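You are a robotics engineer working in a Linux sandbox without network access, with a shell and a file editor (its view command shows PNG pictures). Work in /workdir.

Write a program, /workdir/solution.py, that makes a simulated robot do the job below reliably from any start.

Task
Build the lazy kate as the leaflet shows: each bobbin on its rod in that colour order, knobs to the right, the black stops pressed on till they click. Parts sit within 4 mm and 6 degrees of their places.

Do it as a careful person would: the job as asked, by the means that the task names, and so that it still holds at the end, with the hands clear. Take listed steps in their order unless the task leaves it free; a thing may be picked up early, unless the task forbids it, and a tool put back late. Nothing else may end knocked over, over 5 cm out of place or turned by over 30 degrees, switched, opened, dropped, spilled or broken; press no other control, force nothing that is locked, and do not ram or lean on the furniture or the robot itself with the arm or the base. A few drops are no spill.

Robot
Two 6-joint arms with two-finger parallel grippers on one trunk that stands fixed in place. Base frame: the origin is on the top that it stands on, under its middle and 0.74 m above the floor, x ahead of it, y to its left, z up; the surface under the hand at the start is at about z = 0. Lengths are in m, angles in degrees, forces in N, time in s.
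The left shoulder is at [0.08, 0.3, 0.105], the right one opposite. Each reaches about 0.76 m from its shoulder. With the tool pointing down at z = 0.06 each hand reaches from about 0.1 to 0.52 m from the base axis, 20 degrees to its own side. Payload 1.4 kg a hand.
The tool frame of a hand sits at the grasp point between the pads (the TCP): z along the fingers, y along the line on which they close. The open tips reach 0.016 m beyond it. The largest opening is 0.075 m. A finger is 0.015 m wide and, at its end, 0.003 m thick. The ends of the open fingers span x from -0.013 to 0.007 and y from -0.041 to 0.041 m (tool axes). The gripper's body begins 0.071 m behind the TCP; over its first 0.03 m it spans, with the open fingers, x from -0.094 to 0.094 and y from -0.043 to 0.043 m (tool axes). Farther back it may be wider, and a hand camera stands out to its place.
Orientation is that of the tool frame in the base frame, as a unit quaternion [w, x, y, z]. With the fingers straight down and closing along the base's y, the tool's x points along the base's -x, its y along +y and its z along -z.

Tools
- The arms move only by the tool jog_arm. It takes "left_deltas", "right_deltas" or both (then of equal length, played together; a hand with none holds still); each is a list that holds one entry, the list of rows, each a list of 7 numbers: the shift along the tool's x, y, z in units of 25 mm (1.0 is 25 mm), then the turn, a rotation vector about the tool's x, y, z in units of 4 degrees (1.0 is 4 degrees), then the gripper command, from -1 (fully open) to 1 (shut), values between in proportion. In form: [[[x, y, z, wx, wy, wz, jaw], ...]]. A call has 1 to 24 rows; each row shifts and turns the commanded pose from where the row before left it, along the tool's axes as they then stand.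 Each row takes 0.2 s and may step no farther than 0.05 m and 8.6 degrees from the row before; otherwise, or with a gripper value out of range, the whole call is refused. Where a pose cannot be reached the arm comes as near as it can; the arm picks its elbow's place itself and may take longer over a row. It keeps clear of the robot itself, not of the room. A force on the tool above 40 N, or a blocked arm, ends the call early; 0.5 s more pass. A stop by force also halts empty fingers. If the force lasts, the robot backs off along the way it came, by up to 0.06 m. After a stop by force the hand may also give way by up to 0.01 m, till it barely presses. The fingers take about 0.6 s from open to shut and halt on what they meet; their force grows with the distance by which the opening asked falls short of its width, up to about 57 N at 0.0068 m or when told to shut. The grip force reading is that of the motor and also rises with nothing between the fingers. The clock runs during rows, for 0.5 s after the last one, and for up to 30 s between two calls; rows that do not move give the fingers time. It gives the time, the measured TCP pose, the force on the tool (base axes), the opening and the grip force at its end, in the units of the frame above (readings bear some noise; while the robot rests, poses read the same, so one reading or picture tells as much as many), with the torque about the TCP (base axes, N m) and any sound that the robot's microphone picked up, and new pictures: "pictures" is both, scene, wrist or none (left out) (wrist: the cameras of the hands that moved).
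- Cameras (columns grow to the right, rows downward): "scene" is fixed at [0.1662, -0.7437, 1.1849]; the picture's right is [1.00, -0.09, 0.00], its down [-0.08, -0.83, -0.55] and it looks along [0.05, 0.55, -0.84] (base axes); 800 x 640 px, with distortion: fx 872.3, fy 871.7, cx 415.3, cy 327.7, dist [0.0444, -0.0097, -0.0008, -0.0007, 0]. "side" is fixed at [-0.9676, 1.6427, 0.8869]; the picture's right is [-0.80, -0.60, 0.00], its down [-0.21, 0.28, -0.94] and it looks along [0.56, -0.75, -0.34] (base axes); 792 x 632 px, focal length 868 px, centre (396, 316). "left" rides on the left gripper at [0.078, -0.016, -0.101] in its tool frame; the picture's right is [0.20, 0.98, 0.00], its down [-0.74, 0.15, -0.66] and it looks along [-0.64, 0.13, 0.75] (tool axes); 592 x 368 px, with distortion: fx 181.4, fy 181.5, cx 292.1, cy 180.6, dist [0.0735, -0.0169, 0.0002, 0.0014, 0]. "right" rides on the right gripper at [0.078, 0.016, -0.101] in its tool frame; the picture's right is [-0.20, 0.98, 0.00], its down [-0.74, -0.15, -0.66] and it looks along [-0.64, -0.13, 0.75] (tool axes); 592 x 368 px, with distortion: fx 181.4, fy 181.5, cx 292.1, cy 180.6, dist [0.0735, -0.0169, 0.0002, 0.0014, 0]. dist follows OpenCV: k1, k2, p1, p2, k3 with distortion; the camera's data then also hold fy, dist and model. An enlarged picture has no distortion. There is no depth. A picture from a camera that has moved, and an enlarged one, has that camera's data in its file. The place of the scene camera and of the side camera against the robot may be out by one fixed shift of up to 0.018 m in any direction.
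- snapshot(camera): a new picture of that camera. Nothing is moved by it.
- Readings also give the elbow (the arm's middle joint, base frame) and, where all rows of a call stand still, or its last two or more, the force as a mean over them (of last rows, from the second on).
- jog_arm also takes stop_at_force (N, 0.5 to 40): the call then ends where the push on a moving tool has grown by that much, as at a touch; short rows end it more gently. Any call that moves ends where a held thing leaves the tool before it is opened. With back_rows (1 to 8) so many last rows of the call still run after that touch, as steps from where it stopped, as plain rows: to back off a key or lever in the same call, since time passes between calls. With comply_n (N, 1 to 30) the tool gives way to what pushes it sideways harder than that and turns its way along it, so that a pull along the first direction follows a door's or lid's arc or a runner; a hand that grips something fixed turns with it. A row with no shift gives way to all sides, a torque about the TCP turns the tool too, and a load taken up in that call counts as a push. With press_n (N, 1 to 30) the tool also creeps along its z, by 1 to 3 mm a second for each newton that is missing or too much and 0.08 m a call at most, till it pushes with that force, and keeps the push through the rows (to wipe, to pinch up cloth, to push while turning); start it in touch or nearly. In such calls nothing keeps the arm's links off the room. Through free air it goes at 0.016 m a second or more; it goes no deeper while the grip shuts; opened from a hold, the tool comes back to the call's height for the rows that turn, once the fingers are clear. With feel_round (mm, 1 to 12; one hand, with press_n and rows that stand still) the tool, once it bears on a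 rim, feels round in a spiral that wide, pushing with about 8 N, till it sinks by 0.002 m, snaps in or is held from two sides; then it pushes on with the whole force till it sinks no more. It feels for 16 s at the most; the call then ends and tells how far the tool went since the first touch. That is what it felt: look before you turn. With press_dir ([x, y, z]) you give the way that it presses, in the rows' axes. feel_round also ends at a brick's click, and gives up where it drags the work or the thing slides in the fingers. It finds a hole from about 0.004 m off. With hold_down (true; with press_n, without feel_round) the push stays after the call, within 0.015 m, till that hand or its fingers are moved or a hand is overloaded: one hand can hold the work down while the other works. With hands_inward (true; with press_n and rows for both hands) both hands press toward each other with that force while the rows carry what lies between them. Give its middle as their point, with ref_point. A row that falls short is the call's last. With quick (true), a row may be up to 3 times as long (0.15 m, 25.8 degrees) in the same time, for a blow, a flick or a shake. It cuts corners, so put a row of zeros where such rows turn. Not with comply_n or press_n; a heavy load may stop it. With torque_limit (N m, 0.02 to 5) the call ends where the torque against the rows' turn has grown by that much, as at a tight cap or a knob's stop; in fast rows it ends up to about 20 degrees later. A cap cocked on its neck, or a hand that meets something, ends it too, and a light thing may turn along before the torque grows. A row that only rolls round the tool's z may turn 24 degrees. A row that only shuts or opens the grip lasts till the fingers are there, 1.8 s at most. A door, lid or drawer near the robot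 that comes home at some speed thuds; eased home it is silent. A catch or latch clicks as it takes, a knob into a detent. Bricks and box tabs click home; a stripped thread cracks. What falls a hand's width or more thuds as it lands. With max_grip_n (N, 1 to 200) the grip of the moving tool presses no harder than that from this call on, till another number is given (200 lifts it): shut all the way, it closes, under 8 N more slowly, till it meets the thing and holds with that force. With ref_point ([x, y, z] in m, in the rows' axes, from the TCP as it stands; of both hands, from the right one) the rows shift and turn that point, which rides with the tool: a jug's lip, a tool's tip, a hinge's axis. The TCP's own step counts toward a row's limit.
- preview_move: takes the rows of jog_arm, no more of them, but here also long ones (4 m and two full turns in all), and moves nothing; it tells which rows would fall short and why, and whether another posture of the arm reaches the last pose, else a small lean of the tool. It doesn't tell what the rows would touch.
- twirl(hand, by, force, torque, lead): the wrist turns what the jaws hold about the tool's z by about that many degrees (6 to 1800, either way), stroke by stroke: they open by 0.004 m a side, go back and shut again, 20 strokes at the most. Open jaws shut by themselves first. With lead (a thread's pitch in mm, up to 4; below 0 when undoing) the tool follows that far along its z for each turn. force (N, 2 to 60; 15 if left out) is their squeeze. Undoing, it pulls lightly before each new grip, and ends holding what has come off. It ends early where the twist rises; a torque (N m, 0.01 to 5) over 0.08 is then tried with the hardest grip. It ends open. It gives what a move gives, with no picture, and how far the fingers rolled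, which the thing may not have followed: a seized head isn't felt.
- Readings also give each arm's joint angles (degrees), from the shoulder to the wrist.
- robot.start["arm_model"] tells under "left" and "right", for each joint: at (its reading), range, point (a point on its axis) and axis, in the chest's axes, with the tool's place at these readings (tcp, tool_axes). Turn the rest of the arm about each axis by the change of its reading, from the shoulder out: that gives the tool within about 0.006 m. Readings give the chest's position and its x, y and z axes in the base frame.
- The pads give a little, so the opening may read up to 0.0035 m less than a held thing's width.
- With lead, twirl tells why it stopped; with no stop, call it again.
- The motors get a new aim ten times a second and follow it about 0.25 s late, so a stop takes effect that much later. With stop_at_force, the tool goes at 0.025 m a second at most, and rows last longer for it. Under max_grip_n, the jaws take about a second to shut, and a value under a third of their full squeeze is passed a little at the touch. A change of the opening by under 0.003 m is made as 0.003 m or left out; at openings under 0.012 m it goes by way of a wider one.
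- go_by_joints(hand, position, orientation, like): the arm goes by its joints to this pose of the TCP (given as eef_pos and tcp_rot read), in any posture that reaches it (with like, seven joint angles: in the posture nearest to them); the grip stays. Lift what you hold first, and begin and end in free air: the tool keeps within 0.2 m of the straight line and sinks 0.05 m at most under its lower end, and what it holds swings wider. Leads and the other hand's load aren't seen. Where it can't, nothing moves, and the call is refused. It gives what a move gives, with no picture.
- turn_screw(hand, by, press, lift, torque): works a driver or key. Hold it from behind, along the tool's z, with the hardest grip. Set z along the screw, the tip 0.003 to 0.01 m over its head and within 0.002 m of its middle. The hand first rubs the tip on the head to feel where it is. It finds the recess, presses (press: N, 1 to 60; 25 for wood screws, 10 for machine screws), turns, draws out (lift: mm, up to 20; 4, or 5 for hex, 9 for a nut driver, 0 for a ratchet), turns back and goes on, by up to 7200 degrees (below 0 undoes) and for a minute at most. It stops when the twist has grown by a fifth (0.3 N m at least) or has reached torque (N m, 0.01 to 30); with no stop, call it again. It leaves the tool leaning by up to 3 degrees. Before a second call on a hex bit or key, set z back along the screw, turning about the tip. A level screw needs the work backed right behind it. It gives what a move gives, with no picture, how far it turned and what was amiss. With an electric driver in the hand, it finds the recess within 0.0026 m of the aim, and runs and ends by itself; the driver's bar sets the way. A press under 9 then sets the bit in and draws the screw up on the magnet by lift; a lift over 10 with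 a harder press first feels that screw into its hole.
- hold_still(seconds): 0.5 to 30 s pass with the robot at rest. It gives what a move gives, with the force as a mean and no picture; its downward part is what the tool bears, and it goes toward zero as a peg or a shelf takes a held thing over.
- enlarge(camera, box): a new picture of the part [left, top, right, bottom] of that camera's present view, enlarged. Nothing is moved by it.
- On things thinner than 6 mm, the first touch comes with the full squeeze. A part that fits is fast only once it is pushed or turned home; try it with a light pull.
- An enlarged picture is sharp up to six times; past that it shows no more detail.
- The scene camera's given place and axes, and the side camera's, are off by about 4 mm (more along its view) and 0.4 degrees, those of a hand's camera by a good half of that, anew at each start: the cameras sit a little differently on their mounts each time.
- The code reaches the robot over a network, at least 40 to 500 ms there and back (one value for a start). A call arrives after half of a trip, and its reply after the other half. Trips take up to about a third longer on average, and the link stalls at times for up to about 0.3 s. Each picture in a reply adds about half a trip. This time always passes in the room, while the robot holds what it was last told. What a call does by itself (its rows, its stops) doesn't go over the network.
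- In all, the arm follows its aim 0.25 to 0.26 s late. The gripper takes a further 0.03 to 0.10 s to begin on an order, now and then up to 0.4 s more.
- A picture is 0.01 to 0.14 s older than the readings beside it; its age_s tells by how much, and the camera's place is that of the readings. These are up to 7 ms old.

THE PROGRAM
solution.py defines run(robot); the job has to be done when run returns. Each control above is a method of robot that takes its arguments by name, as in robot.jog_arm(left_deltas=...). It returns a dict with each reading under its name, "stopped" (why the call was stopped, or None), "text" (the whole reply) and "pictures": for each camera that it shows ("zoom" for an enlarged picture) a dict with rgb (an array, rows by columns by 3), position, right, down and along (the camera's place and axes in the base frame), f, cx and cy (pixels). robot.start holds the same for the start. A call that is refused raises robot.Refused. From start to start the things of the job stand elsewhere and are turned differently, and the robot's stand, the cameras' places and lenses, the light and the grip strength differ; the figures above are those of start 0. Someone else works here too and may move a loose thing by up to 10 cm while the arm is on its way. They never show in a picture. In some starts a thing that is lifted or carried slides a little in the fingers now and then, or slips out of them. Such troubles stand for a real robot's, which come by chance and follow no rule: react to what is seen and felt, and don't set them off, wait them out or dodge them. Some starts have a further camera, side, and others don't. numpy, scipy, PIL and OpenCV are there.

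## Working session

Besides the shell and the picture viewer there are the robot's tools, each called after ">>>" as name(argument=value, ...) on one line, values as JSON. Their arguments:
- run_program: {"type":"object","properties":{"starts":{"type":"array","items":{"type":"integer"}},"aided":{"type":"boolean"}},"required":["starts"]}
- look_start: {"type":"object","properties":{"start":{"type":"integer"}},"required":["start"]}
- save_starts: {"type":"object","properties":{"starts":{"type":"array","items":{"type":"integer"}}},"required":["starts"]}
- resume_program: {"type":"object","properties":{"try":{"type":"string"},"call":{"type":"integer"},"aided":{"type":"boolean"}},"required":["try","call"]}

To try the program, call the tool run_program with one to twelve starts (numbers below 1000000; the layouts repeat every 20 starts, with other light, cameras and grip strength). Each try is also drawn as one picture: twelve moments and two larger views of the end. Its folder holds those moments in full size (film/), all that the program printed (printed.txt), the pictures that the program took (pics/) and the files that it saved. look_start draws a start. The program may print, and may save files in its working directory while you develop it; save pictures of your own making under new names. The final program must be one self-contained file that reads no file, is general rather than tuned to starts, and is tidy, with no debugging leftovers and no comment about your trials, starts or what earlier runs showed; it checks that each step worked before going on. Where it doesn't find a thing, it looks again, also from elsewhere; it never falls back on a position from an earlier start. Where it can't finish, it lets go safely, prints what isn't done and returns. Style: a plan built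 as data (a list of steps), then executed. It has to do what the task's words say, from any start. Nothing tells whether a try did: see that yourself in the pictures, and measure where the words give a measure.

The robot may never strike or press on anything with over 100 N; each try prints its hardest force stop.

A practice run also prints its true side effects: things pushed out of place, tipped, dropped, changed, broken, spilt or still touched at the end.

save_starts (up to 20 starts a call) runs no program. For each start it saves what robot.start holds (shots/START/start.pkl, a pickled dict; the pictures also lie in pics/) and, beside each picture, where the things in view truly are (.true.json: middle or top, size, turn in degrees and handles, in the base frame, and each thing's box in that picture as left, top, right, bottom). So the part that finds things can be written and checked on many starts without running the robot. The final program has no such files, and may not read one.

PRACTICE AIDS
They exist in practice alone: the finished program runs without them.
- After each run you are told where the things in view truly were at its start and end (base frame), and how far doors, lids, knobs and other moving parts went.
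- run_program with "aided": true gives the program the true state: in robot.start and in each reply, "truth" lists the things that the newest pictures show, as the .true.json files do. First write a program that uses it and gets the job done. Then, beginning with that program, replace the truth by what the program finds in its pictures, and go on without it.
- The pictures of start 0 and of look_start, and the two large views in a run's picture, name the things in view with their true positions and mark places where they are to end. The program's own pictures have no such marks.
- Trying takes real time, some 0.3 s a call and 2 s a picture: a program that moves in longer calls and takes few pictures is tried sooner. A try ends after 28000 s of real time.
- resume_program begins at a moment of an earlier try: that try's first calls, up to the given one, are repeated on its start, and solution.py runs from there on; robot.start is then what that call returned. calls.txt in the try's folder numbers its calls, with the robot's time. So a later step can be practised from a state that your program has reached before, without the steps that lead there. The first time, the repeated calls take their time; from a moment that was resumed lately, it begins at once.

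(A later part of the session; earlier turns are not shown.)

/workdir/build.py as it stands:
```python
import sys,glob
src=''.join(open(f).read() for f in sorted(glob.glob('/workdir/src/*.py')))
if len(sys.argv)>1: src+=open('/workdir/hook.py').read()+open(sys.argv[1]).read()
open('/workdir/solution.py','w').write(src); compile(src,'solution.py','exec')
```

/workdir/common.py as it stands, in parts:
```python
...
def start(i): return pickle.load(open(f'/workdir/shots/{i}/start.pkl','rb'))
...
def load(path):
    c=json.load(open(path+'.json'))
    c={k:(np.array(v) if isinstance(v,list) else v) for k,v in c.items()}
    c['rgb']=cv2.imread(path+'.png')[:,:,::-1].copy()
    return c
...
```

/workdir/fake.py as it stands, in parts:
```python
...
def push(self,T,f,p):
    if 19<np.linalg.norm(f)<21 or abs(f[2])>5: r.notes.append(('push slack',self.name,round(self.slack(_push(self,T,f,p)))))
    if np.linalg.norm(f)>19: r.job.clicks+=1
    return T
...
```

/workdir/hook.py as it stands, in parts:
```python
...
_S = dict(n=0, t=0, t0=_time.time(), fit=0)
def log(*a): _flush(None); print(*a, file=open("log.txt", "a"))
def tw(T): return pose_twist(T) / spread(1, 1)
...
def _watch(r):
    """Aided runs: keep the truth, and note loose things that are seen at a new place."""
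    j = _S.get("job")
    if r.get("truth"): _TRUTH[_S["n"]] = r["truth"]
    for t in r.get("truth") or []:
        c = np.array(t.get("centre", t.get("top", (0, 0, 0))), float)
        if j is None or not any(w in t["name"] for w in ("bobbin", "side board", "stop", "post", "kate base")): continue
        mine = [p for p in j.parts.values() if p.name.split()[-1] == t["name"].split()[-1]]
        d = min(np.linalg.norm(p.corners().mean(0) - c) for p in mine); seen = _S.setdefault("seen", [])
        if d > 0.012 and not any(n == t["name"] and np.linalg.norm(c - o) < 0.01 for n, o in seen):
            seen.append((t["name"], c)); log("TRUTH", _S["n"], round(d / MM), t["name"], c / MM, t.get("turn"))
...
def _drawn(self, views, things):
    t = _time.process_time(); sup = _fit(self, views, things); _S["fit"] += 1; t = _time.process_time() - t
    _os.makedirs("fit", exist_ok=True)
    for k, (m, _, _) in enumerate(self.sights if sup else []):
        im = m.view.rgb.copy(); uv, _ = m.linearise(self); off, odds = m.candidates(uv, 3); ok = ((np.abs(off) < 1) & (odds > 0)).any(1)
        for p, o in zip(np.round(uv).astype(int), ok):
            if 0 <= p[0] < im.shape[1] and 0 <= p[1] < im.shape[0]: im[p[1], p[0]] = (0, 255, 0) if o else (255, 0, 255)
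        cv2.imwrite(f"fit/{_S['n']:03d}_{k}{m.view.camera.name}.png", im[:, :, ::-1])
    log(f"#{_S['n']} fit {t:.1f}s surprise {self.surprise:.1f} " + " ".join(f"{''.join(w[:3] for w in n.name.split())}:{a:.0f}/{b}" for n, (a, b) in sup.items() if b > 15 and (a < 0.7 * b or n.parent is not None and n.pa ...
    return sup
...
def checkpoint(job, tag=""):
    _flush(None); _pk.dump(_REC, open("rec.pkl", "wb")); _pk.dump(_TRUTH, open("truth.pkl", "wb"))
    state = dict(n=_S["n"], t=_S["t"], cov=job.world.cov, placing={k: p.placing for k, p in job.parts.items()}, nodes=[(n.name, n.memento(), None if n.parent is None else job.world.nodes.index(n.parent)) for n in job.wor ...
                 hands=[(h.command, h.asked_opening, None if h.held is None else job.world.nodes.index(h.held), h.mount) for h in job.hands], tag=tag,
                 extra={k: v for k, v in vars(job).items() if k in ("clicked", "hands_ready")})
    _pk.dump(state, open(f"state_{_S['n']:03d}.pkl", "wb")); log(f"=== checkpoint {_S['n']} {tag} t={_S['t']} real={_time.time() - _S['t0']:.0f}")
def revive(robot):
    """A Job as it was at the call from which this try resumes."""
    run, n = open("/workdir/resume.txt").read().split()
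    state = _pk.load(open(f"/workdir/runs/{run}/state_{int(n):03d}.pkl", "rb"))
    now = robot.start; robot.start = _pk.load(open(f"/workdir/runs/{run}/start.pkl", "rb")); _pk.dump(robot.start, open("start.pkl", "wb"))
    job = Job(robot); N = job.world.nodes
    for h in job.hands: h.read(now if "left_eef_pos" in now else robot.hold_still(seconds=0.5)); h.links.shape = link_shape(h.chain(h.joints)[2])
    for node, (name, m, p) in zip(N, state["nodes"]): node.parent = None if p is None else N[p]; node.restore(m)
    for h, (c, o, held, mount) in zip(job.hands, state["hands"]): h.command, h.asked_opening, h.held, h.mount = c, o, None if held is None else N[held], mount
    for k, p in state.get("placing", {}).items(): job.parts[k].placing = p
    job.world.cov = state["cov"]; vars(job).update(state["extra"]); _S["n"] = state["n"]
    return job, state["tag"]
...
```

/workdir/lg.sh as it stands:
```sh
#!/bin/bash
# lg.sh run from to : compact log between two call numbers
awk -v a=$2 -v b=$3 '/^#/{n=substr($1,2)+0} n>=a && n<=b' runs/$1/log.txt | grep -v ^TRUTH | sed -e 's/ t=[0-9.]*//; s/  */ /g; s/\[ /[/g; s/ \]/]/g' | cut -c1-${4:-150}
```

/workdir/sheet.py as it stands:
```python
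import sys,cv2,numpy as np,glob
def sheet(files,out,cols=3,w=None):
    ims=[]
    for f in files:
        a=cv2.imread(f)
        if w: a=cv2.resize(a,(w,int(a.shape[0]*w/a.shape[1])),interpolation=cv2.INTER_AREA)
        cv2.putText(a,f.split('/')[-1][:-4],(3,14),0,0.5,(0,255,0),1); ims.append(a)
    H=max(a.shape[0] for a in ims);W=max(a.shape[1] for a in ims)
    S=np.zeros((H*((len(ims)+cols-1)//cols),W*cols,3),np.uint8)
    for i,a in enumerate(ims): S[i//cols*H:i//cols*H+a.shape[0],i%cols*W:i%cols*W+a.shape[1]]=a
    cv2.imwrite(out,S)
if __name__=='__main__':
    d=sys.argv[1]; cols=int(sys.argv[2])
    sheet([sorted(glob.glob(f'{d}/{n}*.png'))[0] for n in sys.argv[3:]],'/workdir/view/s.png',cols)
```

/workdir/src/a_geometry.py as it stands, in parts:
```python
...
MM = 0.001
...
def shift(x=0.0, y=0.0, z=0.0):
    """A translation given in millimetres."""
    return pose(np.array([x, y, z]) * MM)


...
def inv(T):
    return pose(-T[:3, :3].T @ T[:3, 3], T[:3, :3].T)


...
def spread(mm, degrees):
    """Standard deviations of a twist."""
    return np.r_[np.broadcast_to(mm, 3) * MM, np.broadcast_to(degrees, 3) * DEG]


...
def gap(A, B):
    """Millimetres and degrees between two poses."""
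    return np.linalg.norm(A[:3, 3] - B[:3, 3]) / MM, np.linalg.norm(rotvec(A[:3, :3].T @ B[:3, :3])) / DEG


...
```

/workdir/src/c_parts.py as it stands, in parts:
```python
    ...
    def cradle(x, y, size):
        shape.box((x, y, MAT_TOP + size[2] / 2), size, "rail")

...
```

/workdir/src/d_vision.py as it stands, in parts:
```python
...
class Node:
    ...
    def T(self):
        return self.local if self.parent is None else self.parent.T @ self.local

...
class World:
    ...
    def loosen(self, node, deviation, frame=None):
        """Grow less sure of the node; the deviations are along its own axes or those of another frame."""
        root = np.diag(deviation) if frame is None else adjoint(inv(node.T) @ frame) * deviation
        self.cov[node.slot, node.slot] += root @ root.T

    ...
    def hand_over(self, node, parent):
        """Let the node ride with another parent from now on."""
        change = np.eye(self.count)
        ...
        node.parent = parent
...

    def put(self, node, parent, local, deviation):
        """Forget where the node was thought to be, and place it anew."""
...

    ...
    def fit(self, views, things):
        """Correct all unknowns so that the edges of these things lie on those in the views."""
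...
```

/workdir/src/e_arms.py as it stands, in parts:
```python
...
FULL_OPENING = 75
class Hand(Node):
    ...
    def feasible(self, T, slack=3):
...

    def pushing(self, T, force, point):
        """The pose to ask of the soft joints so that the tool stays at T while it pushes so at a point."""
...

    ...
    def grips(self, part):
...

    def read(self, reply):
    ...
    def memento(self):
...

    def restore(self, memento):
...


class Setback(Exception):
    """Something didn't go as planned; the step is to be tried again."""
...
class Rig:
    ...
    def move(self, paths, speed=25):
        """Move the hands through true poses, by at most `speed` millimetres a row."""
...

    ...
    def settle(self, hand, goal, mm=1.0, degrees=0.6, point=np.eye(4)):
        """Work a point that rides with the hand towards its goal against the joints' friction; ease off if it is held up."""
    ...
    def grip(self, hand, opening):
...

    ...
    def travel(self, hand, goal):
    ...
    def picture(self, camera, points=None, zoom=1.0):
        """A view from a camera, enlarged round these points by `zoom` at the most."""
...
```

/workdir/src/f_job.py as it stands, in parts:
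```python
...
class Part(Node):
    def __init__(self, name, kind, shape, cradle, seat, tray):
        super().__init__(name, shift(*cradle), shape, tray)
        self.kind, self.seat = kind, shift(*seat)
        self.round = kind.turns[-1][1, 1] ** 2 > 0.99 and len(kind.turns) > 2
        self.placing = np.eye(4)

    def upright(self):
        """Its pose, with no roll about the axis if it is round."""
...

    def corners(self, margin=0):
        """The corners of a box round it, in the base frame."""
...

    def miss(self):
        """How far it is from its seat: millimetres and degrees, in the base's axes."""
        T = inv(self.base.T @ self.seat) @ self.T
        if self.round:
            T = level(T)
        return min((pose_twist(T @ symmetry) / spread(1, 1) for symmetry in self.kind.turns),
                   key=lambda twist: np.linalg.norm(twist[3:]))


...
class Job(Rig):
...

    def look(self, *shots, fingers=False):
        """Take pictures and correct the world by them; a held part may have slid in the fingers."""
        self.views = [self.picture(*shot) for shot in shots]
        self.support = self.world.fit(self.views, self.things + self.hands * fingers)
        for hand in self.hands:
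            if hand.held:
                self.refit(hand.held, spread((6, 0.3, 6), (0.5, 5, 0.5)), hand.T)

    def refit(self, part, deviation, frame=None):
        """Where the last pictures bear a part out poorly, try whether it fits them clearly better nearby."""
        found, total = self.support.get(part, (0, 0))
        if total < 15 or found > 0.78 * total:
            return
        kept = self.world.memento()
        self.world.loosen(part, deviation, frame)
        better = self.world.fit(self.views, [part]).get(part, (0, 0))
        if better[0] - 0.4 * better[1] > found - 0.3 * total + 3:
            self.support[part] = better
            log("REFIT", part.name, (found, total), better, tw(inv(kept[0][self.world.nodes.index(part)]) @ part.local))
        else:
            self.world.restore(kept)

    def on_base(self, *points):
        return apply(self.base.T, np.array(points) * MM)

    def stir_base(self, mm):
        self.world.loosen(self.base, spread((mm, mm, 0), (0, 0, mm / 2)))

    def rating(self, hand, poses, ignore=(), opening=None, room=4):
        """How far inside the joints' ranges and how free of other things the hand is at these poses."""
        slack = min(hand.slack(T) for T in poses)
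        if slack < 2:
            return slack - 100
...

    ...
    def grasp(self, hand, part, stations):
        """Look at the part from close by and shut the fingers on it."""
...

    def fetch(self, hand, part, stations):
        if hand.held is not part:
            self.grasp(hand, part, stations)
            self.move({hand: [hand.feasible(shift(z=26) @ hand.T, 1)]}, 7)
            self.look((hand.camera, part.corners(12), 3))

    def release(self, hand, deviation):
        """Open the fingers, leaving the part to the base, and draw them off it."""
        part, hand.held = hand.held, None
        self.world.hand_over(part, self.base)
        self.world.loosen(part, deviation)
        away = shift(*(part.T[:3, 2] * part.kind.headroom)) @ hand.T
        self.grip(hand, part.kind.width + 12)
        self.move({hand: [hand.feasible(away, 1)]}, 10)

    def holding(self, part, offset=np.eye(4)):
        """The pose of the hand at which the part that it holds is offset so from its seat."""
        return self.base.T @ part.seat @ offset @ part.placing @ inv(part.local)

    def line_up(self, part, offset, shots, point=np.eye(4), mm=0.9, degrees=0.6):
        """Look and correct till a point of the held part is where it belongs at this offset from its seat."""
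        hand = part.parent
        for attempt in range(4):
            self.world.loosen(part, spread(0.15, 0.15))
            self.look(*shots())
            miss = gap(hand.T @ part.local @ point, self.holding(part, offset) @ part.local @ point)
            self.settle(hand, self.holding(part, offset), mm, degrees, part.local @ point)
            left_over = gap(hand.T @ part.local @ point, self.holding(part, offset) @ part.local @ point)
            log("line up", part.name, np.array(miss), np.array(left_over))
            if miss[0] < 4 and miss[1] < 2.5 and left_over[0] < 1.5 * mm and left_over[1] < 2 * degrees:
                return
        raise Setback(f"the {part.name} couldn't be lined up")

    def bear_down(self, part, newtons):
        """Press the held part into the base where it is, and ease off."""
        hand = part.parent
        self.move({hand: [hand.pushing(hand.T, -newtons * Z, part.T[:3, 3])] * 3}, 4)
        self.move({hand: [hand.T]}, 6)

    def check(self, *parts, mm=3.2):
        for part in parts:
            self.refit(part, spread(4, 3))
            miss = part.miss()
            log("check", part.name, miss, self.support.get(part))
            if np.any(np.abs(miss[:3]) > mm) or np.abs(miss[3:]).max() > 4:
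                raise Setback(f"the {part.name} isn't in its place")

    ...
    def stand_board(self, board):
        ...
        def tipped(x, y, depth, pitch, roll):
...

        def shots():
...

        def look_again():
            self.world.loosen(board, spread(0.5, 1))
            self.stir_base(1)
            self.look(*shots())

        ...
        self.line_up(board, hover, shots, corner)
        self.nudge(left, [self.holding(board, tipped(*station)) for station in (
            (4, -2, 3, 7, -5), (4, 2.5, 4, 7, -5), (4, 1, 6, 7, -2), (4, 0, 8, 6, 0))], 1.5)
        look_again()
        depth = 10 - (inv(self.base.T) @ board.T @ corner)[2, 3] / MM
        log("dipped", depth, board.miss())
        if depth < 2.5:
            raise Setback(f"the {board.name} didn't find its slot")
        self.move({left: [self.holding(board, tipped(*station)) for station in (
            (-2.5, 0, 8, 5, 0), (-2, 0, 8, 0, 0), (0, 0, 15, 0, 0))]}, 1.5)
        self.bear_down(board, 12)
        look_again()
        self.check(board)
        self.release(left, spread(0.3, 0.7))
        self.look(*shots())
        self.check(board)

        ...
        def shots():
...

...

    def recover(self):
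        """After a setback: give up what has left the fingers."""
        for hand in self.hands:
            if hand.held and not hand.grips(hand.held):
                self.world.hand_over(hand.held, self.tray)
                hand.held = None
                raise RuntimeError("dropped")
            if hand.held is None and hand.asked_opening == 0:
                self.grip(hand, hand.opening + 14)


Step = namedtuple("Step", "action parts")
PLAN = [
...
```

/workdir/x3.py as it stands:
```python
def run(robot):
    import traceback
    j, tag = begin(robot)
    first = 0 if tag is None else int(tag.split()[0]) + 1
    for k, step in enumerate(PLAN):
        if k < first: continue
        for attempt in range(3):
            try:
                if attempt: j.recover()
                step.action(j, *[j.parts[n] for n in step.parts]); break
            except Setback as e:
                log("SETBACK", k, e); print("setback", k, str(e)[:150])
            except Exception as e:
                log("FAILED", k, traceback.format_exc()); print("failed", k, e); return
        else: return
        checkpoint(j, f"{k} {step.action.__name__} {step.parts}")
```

```bash
cd /workdir && ./lg.sh 013_start23 13 36 130; echo; grep -B14 -A1 "SETBACK" runs/013_start35/log.txt | sed -e 's/ t=[0-9.]*//; s/  */ /g' | cut -c1-130
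```

```text
#13 fit 0.9s surprise 3.5 bas:51/57
#14 | l7 at [257.4 291.4 56.6] off [0.1 0.2 -0.1 -0.2 0.1 0.] F [-1. -0.2 0.8] w 26.1
#15 | l2 at [257.4 290.9 56.5] off [0.1 -0.3 -0.2 -0.2 0.2 -0.1] F [-2.4 0.9 -0.4] w 11.6
#16 | l4 at [258.1 291.7 81.5] off [0.7 0.8 -0.9 -0. 0. 0.1] F [-2. 0.7 0.3] w 10.9
#17 fit 0.4s surprise 6.0 rigboa:103/143 farsto:21/32
#17 fit 0.2s surprise 2.1 rigboa:114/144
watch right 0 [72. 71.7 58.9 71.1 64.5 58. 70.2 63.6 57.1]
#18 | r10 at [285.6 -274.5 114.] off [-0.1 0.2 1.1 -0.3 0.2 -0.5] F [2.4 0.3 2.7] w 4.6
#19 | l24 at [265.2 -85.2 136.6] off [0.3 2. -2.6 0.5 0.6 -0.2] F [-0.6 0.4 -0.7] w 10.9
#20 | l2 at [264.7 -85.8 107.5] off [-0.2 1.5 0.3 0.5 0.3 -0.] F [0.5 -1.9 2.3] w 10.9
#22 fit 0.9s surprise 5.3 bas:314/368 rigboa:81/199
#22 fit 0.3s surprise 2.8 rigboa:81/206
#23 | l3 at [265.5 -85.1 95.3] off [0.5 1.9 3.1 0.2 -0.2 0.2] F [1.3 -3.1 6.8] w 10.9
#25 fit 0.3s surprise 6.5 bas:481/582 rigboa:124/401 lefboa:40/80 midsto:16/25
#25 fit 0.5s surprise 5.6 rigboa:228/437
REFIT right board (124.0, 401) (228.0, 437) [-1.8 -0.3 -21.3 0.1 7.1 -0.2]
#26 | l4 at [259.5 -84.3 104.3] off [-1.2 1.9 -1.9 0.4 0.3 0.1] F [2.6 -4.3 0.5] w 10.9
#27 | l2 at [259.1 -85.6 109.9] off [-2.1 0.6 -2.3 0.5 0.5 -0.3] F [-1.3 2.2 -2.6] w 10.9
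#28 | l1 at [259.3 -83.9 110.9] off [-2.5 1.7 -2.1 0.5 0.6 -0.2] F [2.2 -5.2 0.1] w 10.9
#29 | l1 at [259.6 -84. 110.7] off [-2.6 1.9 -2.6 0.6 0.7 -0.2] F [1.6 -2.6 0.6] w 10.9
line up right board [6.7 7.] [1.1 0.3]
#31 fit 0.3s surprise 4.6 bas:438/549 rigboa:188/445 lefboa:40/73
#31 fit 0.5s surprise 0.4 rigboa:203/444
#32 | l1 at [259.8 -86. 112.4] off [-2.5 0.2 -1.4 0.3 0.6 -0.2] F [0.8 -2.2 0.2] w 10.9
#33 | l1 at [260.8 -84.4 111.1] off [-1.9 1. -2.3 0.5 0.6 -0.] F [1. -2.7 -0.4] w 10.9
line up right board [3.1 0.5] [0.7 0.1]
#34 | l17 at [261.8 -88.9 101.2] off [-2.2 0.8 0.5 0.1 0.3 -0.2] F [-2.1 5.3 -2.5] w 10.9
#36 fit 0.9s surprise 2.5 bas:509/561 rigboa:178/409 lefboa:39/73 yelbob:77/117
#36 fit 0.4s surprise 0.8 rigboa:155/379
dipped 5.922693730563371 [1.2 0. 17.4 -0.6 -6.6 0.1]

#223 | r1 at [ 255.9 -156.9 69.3] off [-0.5 -0.2 -0.8 -0.4 0.1 0. ] F [1.6 2. 0.3] w 20.3
#224 | r1 at [ 256.9 -156.4 69.4] off [ 0.6 -0.1 -0.7 -0.3 0.2 0.1] F [-4. -1.8 -1.4] w 20.3
#225 | r1 at [ 256.2 -154.7 70. ] off [ 0.5 1.4 -0.1 -0.2 -0.1 0.3] F [ 2.4 -0.1 0.7] w 20.3
line up near rod [3.3 0.9] [1.8 0.4]
#227 fit 0.4s surprise 2.6 bas:194/213 rigboa:129/161 lefboa:21/26 teabob:16/35 yelbob:107/146 farrod:40/58 midrod:20/23 nearod:15
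#227 fit 0.3s surprise 0.2 nearod:162/231
#228 | r1 at [ 256.1 -156.3 69.6] off [ 0.5 0.5 -0.2 -0.2 0. 0. ] F [-1.8 0.5 -1.4] w 20.3
#229 | r1 at [ 255.7 -156. 69.9] off [ 0.4 0.8 0.2 -0.1 0.1 0.1] F [0. 0.3 0.2] w 20.3
line up near rod [1.6 0.3] [0.8 0.1]
#230 | r5 at [ 252.8 -148.7 67.9] off [-2.6 -4.2 -1.5 -1.3 0.4 0.1] F [-1.4 -3.9 -1. ] w 20.3
#232 fit 0.4s surprise 4.3 bas:186/215 rigboa:22/152 lefboa:7/22 teabob:24/37 yelbob:79/145 farrod:41/59 midrod:20/21 nearod:154/2
#232 fit 0.2s surprise 0.2 nearod:149/223
started [ -3.9 -54.9 -5.2] [ -4.9 -126.9 -2.3 -1.2 0. -0.4]
#233 | r5 at [ 257.6 -163.9 68.4] off [-0.2 1.2 -1. -0.6 0. -0.1] F [-1.9 -0.6 0. ] w 20.3
SETBACK 9 the near rod didn't enter the right board
watch left 0 [72. 71.7 71.4 71.1]
```

```bash
cd /workdir && python3 sheet.py runs/013_start35/fit 2 227_0 227_1 232_0 232_1
```

```text
(no output)
```

View /workdir/view/s.png

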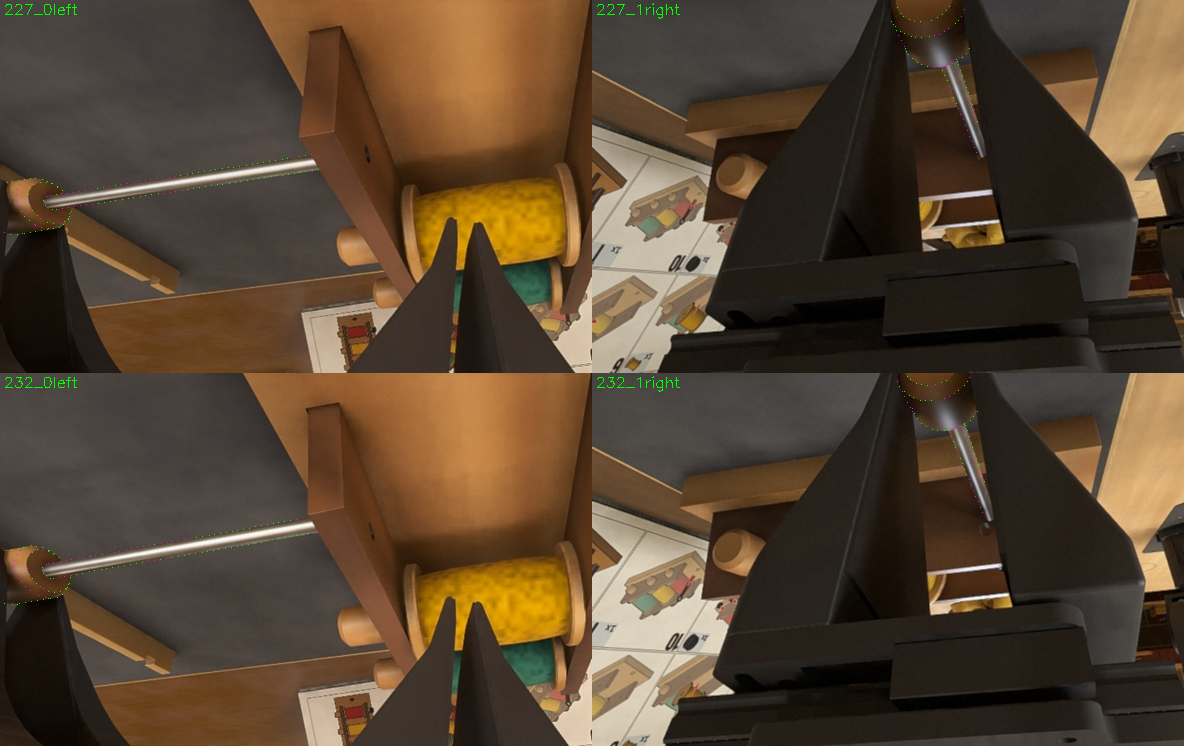

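```bash
cd /workdir && python3 - <<'EOF'
p='src/f_job.py'; s=open(p).read()
def swap(a,b,new):
    global s
    i=s.index(a); j=s.index(b,i); s=s[:i]+new+s[j:]
def rep(a,b):
    global s
    assert a in s, a
    s=s.replace(a,b)
rep('''        self.placing = np.eye(4)
''','''        self.cradle = self.lay = self.local
        self.placing = self.grasp = np.eye(4)
''')
swap('    def look(self','    def on_base(self','''    def look(self, *shots, fingers=False):
        """Take pictures and correct the world by them; the base may have been pushed, and a held part may have slid."""
        self.views = [self.picture(*shot) for shot in shots]
        self.support = self.world.fit(self.views, self.things + self.hands * fingers)
        self.refit(self.base, spread((5, 5, 0), (0, 0, 2.5)), enough=0.55)
        for hand in self.hands:
            if hand.held:
                self.refit(hand.held, spread((5, 0.3, 5), (0.5, 4, 0.5)), hand.T)
                self.refit(hand.held, spread((14, 0.3, 14), (0.5, 14, 0.5)), hand.T, 0.66)

    def borne_out(self, part):
        """The share of the part's edges that the last pictures showed where they were expected."""
        found, total = self.support.get(part, (0, 0))
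        return found / total if total >= 15 else np.nan

    def refit(self, part, deviation, frame=None, enough=0.78, guess=None):
        """Where the last pictures bear a part out poorly, try whether it fits them clearly better nearby."""
        if not self.borne_out(part) < enough:
            return False
        kept, (found, total) = self.world.memento(), self.support[part]
        if guess is not None:
            part.local = inv(part.parent.T) @ guess
        self.world.loosen(part, deviation, frame)
        better = self.world.fit(self.views, [part]).get(part, (0, 0))
        if better[0] - 0.4 * better[1] <= found - 0.3 * total + 3:
            self.world.restore(kept)
            return False
        self.support[part] = better
        log("REFIT", part.name, (found, total), better, tw(inv(kept[0][self.world.nodes.index(part)]) @ part.local))
        return True

''')
rep('''        found, total = self.support.get(part, (0, 0))
        if found < 0.4 * total:
            raise Setback(f"the {part.name} isn't where it was")
        part.local = inv(part.parent.T) @ part.upright() @ picking
''','''        if self.borne_out(part) < 0.4:
            raise Setback(f"the {part.name} isn't where it was")
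        part.local = inv(part.parent.T) @ part.upright() @ picking
        part.grasp, part.lay = grasp, inv(self.tray.T) @ part.T
''')
swap('    def fetch(self','    def release(self','''    def fetch(self, hand, part, stations):
        """Get the part well into the fingers, laying it down first if it has slid far in them."""
        if hand.held is part and part.askew():
            self.put_back(hand)
        if hand.held is not part:
            self.grasp(hand, part, stations)
            self.move({hand: [hand.feasible(shift(z=26) @ hand.T, 1)]}, 7)
            self.look((hand.camera, part.corners(12), 3))
            if self.refit(part, spread(2, 3), enough=0.85, guess=self.tray.T @ part.lay) and part.askew():
                self.release(hand, spread(2, 2), self.tray)
                raise Setback(f"the {part.name} stayed behind")

    def put_back(self, hand):
        """Lay a round part into its cradle."""
        part = hand.held
        poses = [self.tray.T @ part.cradle @ symmetry @ inv(part.local) for symmetry in part.kind.turns]
        goal = hand.feasible(max(poses, key=lambda T: self.rating(hand, [shift(z=8) @ T, shift(z=30) @ T])), 2)
        self.travel(hand, hand.feasible(shift(z=30) @ goal, 1))
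        self.look((hand.camera,))
        self.move({hand: [shift(z=1.5) @ goal]}, 4)
        self.settle(hand, shift(z=1) @ goal, 1.3, 1.5)
        self.release(hand, spread(2, 2), self.tray)
        self.world.put(part, self.tray, part.cradle, spread((1.5, 3, 0.5), (1, 0.1, 2)))

''')
swap('    def release(self','    def holding(self','''    def release(self, hand, deviation, onto=None):
        """Open the fingers, leaving the part to the base, and draw them up off it."""
        part, hand.held = hand.held, None
        self.world.hand_over(part, onto or self.base)
        self.world.loosen(part, deviation)
        self.grip(hand, part.kind.width + 12)
        self.move({hand: [hand.feasible(shift(z=part.kind.headroom) @ hand.T, 1)]}, 10)

''')
rep('''    def miss(self):''','''    def askew(self):
        """Whether it has slid far from where the fingers took it."""
        return bool(np.any(np.greater(gap(inv(self.local), self.grasp), (12, 14))))

    def miss(self):''')
rep('''        if hand.held is part and part.askew():''','''        if hand.held is part and part.round and part.askew():''')
swap('    def line_up(self','    def check(self','''    def line_up(self, part, offset, shots, point=np.eye(4), mm=0.9, degrees=0.6):
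        """Look and correct till a point of the held part is where it belongs at this offset from its seat."""
        def miss():
            return np.array(gap(part.T @ point, self.holding(part, offset) @ part.local @ point))

        hand = part.parent
        for attempt in range(4):
            self.world.loosen(part, spread(0.15, 0.15))
            self.look(*shots())
            seen = miss()
            if part.round and part.askew() and np.linalg.norm(part.miss()[:3]) > 15 and seen[0] > 8:
                raise Setback(f"the {part.name} has slid in the fingers")
            self.settle(hand, self.holding(part, offset), mm, degrees, part.local @ point)
            log("line up", part.name, seen, miss())
            if np.all(seen < (4, 2.5)) and np.all(miss() < (1.5 * mm + 0.3 * attempt, 2 * degrees + 0.3 * attempt)):
                return
        raise Setback(f"the {part.name} couldn't be lined up")

    def bear_down(self, part, newtons):
        """Press the held part onto its seat, and ease off."""
        hand = part.parent
        self.move({hand: [hand.pushing(self.holding(part), -newtons * Z, part.T[:3, 3])] * 3}, 4)
        self.move({hand: [hand.T]}, 6)

''')
swap('''        self.move({left: [self.holding(board, tipped(*station)) for station in (
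            (-2.5''','''        look_again()
        self.check(board)''','''        for newtons in (2, 4.5, 7):
            pull, point = -newtons * self.base.T[:3, 0], (board.T @ corner)[:3, 3]
            self.move({left: [left.pushing(self.holding(board, tipped(0, 0, depth, pitch, 0)), share * pull, point)
                              for depth, pitch, share in ((8, 5.5, 1), (8, 0, 1), (15, 0, 0.3))]}, 1.5)
            self.bear_down(board, 12)
            log("swung", newtons, board.miss())
            if board.miss()[2] < 3:
                break
''')
swap('    def recover(self','\n\nStep = ','''    def recover(self):
        """After a setback: give up what has left the fingers, and open and raise the empty hands."""
        for hand in self.hands:
            if hand.held and not hand.grips(hand.held):
                part, hand.held = hand.held, None
                self.world.put(part, self.tray, part.lay, spread(4, 4))
                log("LOST", part.name, hand.T[:3, 3] / MM)
                self.grip(hand, 40)
                self.look((self.scene,), (hand.camera,))
            if hand.held is None and hand.asked_opening == 0:
                self.grip(hand, min(hand.opening + 14, FULL_OPENING))
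''')
open(p,'w').write(s)
s=open('hook.py').read()
rep('''placing={k: p.placing for k, p in job.parts.items()}''','''placing={k: (p.placing, p.grasp, p.lay) for k, p in job.parts.items()}''')
rep('''job.parts[k].placing = p''','''job.parts[k].placing, job.parts[k].grasp, job.parts[k].lay = p''')
rep('''cv2.imwrite(f"fit/{_S['n']:03d}_{k}{m.view.camera.name}.png", im[:, :, ::-1])''','''cv2.imwrite(f"fit/{_S['n']:03d}_{k}{m.view.camera.name}{'' if len(things) > 1 else '_r'}.png", im[:, :, ::-1])''')
rep("if d > 0.012 and","if d > 0.02 and")
open('hook.py','w').write(s)
s=open('x3.py').read(); rep('range(3)','range(4)'); open('x3.py','w').write(s)
EOF
export OMP_NUM_THREADS=1 OPENBLAS_NUM_THREADS=1; sed -i 's/    if np.linalg.norm(f)>19: r.job.clicks+=1/    if np.linalg.norm(f)>19: r.job.clicks+=1/' fake.py; (python3 fake.py 1 > f1.txt 2>&1 &  python3 fake.py 14 > f2.txt 2>&1; wait); grep -hE "SETBACK|Error|start |plant" f1.txt f2.txt | cut -c1-150; grep -h "stand_board" f1.txt f2.txt | grep -o "('push.*" | cut -c1-200; python3 build.py x3.py; python3 - <<'EOF'
import pickle,numpy as np
s=pickle.load(open('/workdir/runs/013_start21/start.pkl','rb')); print(np.round(s['arm_model']['left']['range']).tolist())
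EOF
```

```text
start 1 [0.265, -0.045, 0.018]
   plant_post ['post:g0,0,0', ('right', 2, [53, 69, 71, 61, 52, 46]), ('push slack', 'left', 43)] {'left': array([8., 6.]), 'right': array([10., 10.])
start 14 [0.315, -0.095, 0.018]
   plant_post ['post:g0,0,0', ('right', 4, [54, 69, 71, 63, 71, 70]), ('push slack', 'left', 38)] {'left': array([7., 6.]), 'right': array([13., 10.])
('push slack', 'left', 18)] {'left': array([9., 6.]), 'right': array([18., 14.])} cpu 3.1 sim 46 calls 17 pics 19
('push slack', 'left', 30)] {'left': array([9., 6.]), 'right': array([26., 14.])} cpu 3.4 sim 80 calls 31 pics 32
('push slack', 'left', 15)] {'left': array([3., 6.]), 'right': array([20., 14.])} cpu 3.2 sim 45 calls 17 pics 19
('push slack', 'left', 23)] {'left': array([3., 6.]), 'right': array([27., 14.])} cpu 3.3 sim 77 calls 30 pics 32
[[-148.0, 173.0], [-88.0, 118.0], [0.0, 0.0], [2.0, 175.0], [-88.0, 88.0], [2.0, 178.0], [-118.0, 118.0]]
```

```bash
cd /workdir && python3 - <<'EOF'
p='src/f_job.py'; s=open(p).read()
a='''        self.grip(hand, part.kind.width + 12)
        self.move({hand: [hand.feasible(shift(z=part.kind.headroom) @ hand.T, 1)]}, 10)
'''
b='''        away = shift(*(part.T[:3, 2] * part.kind.headroom)) @ hand.T
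        self.grip(hand, part.kind.width + 12)
        self.move({hand: [hand.feasible(away, 1)]}, 10)
'''
assert a in s; open(p,'w').write(s.replace(a,b))
EOF
python3 build.py x3.py
```

```text
(no output)
```

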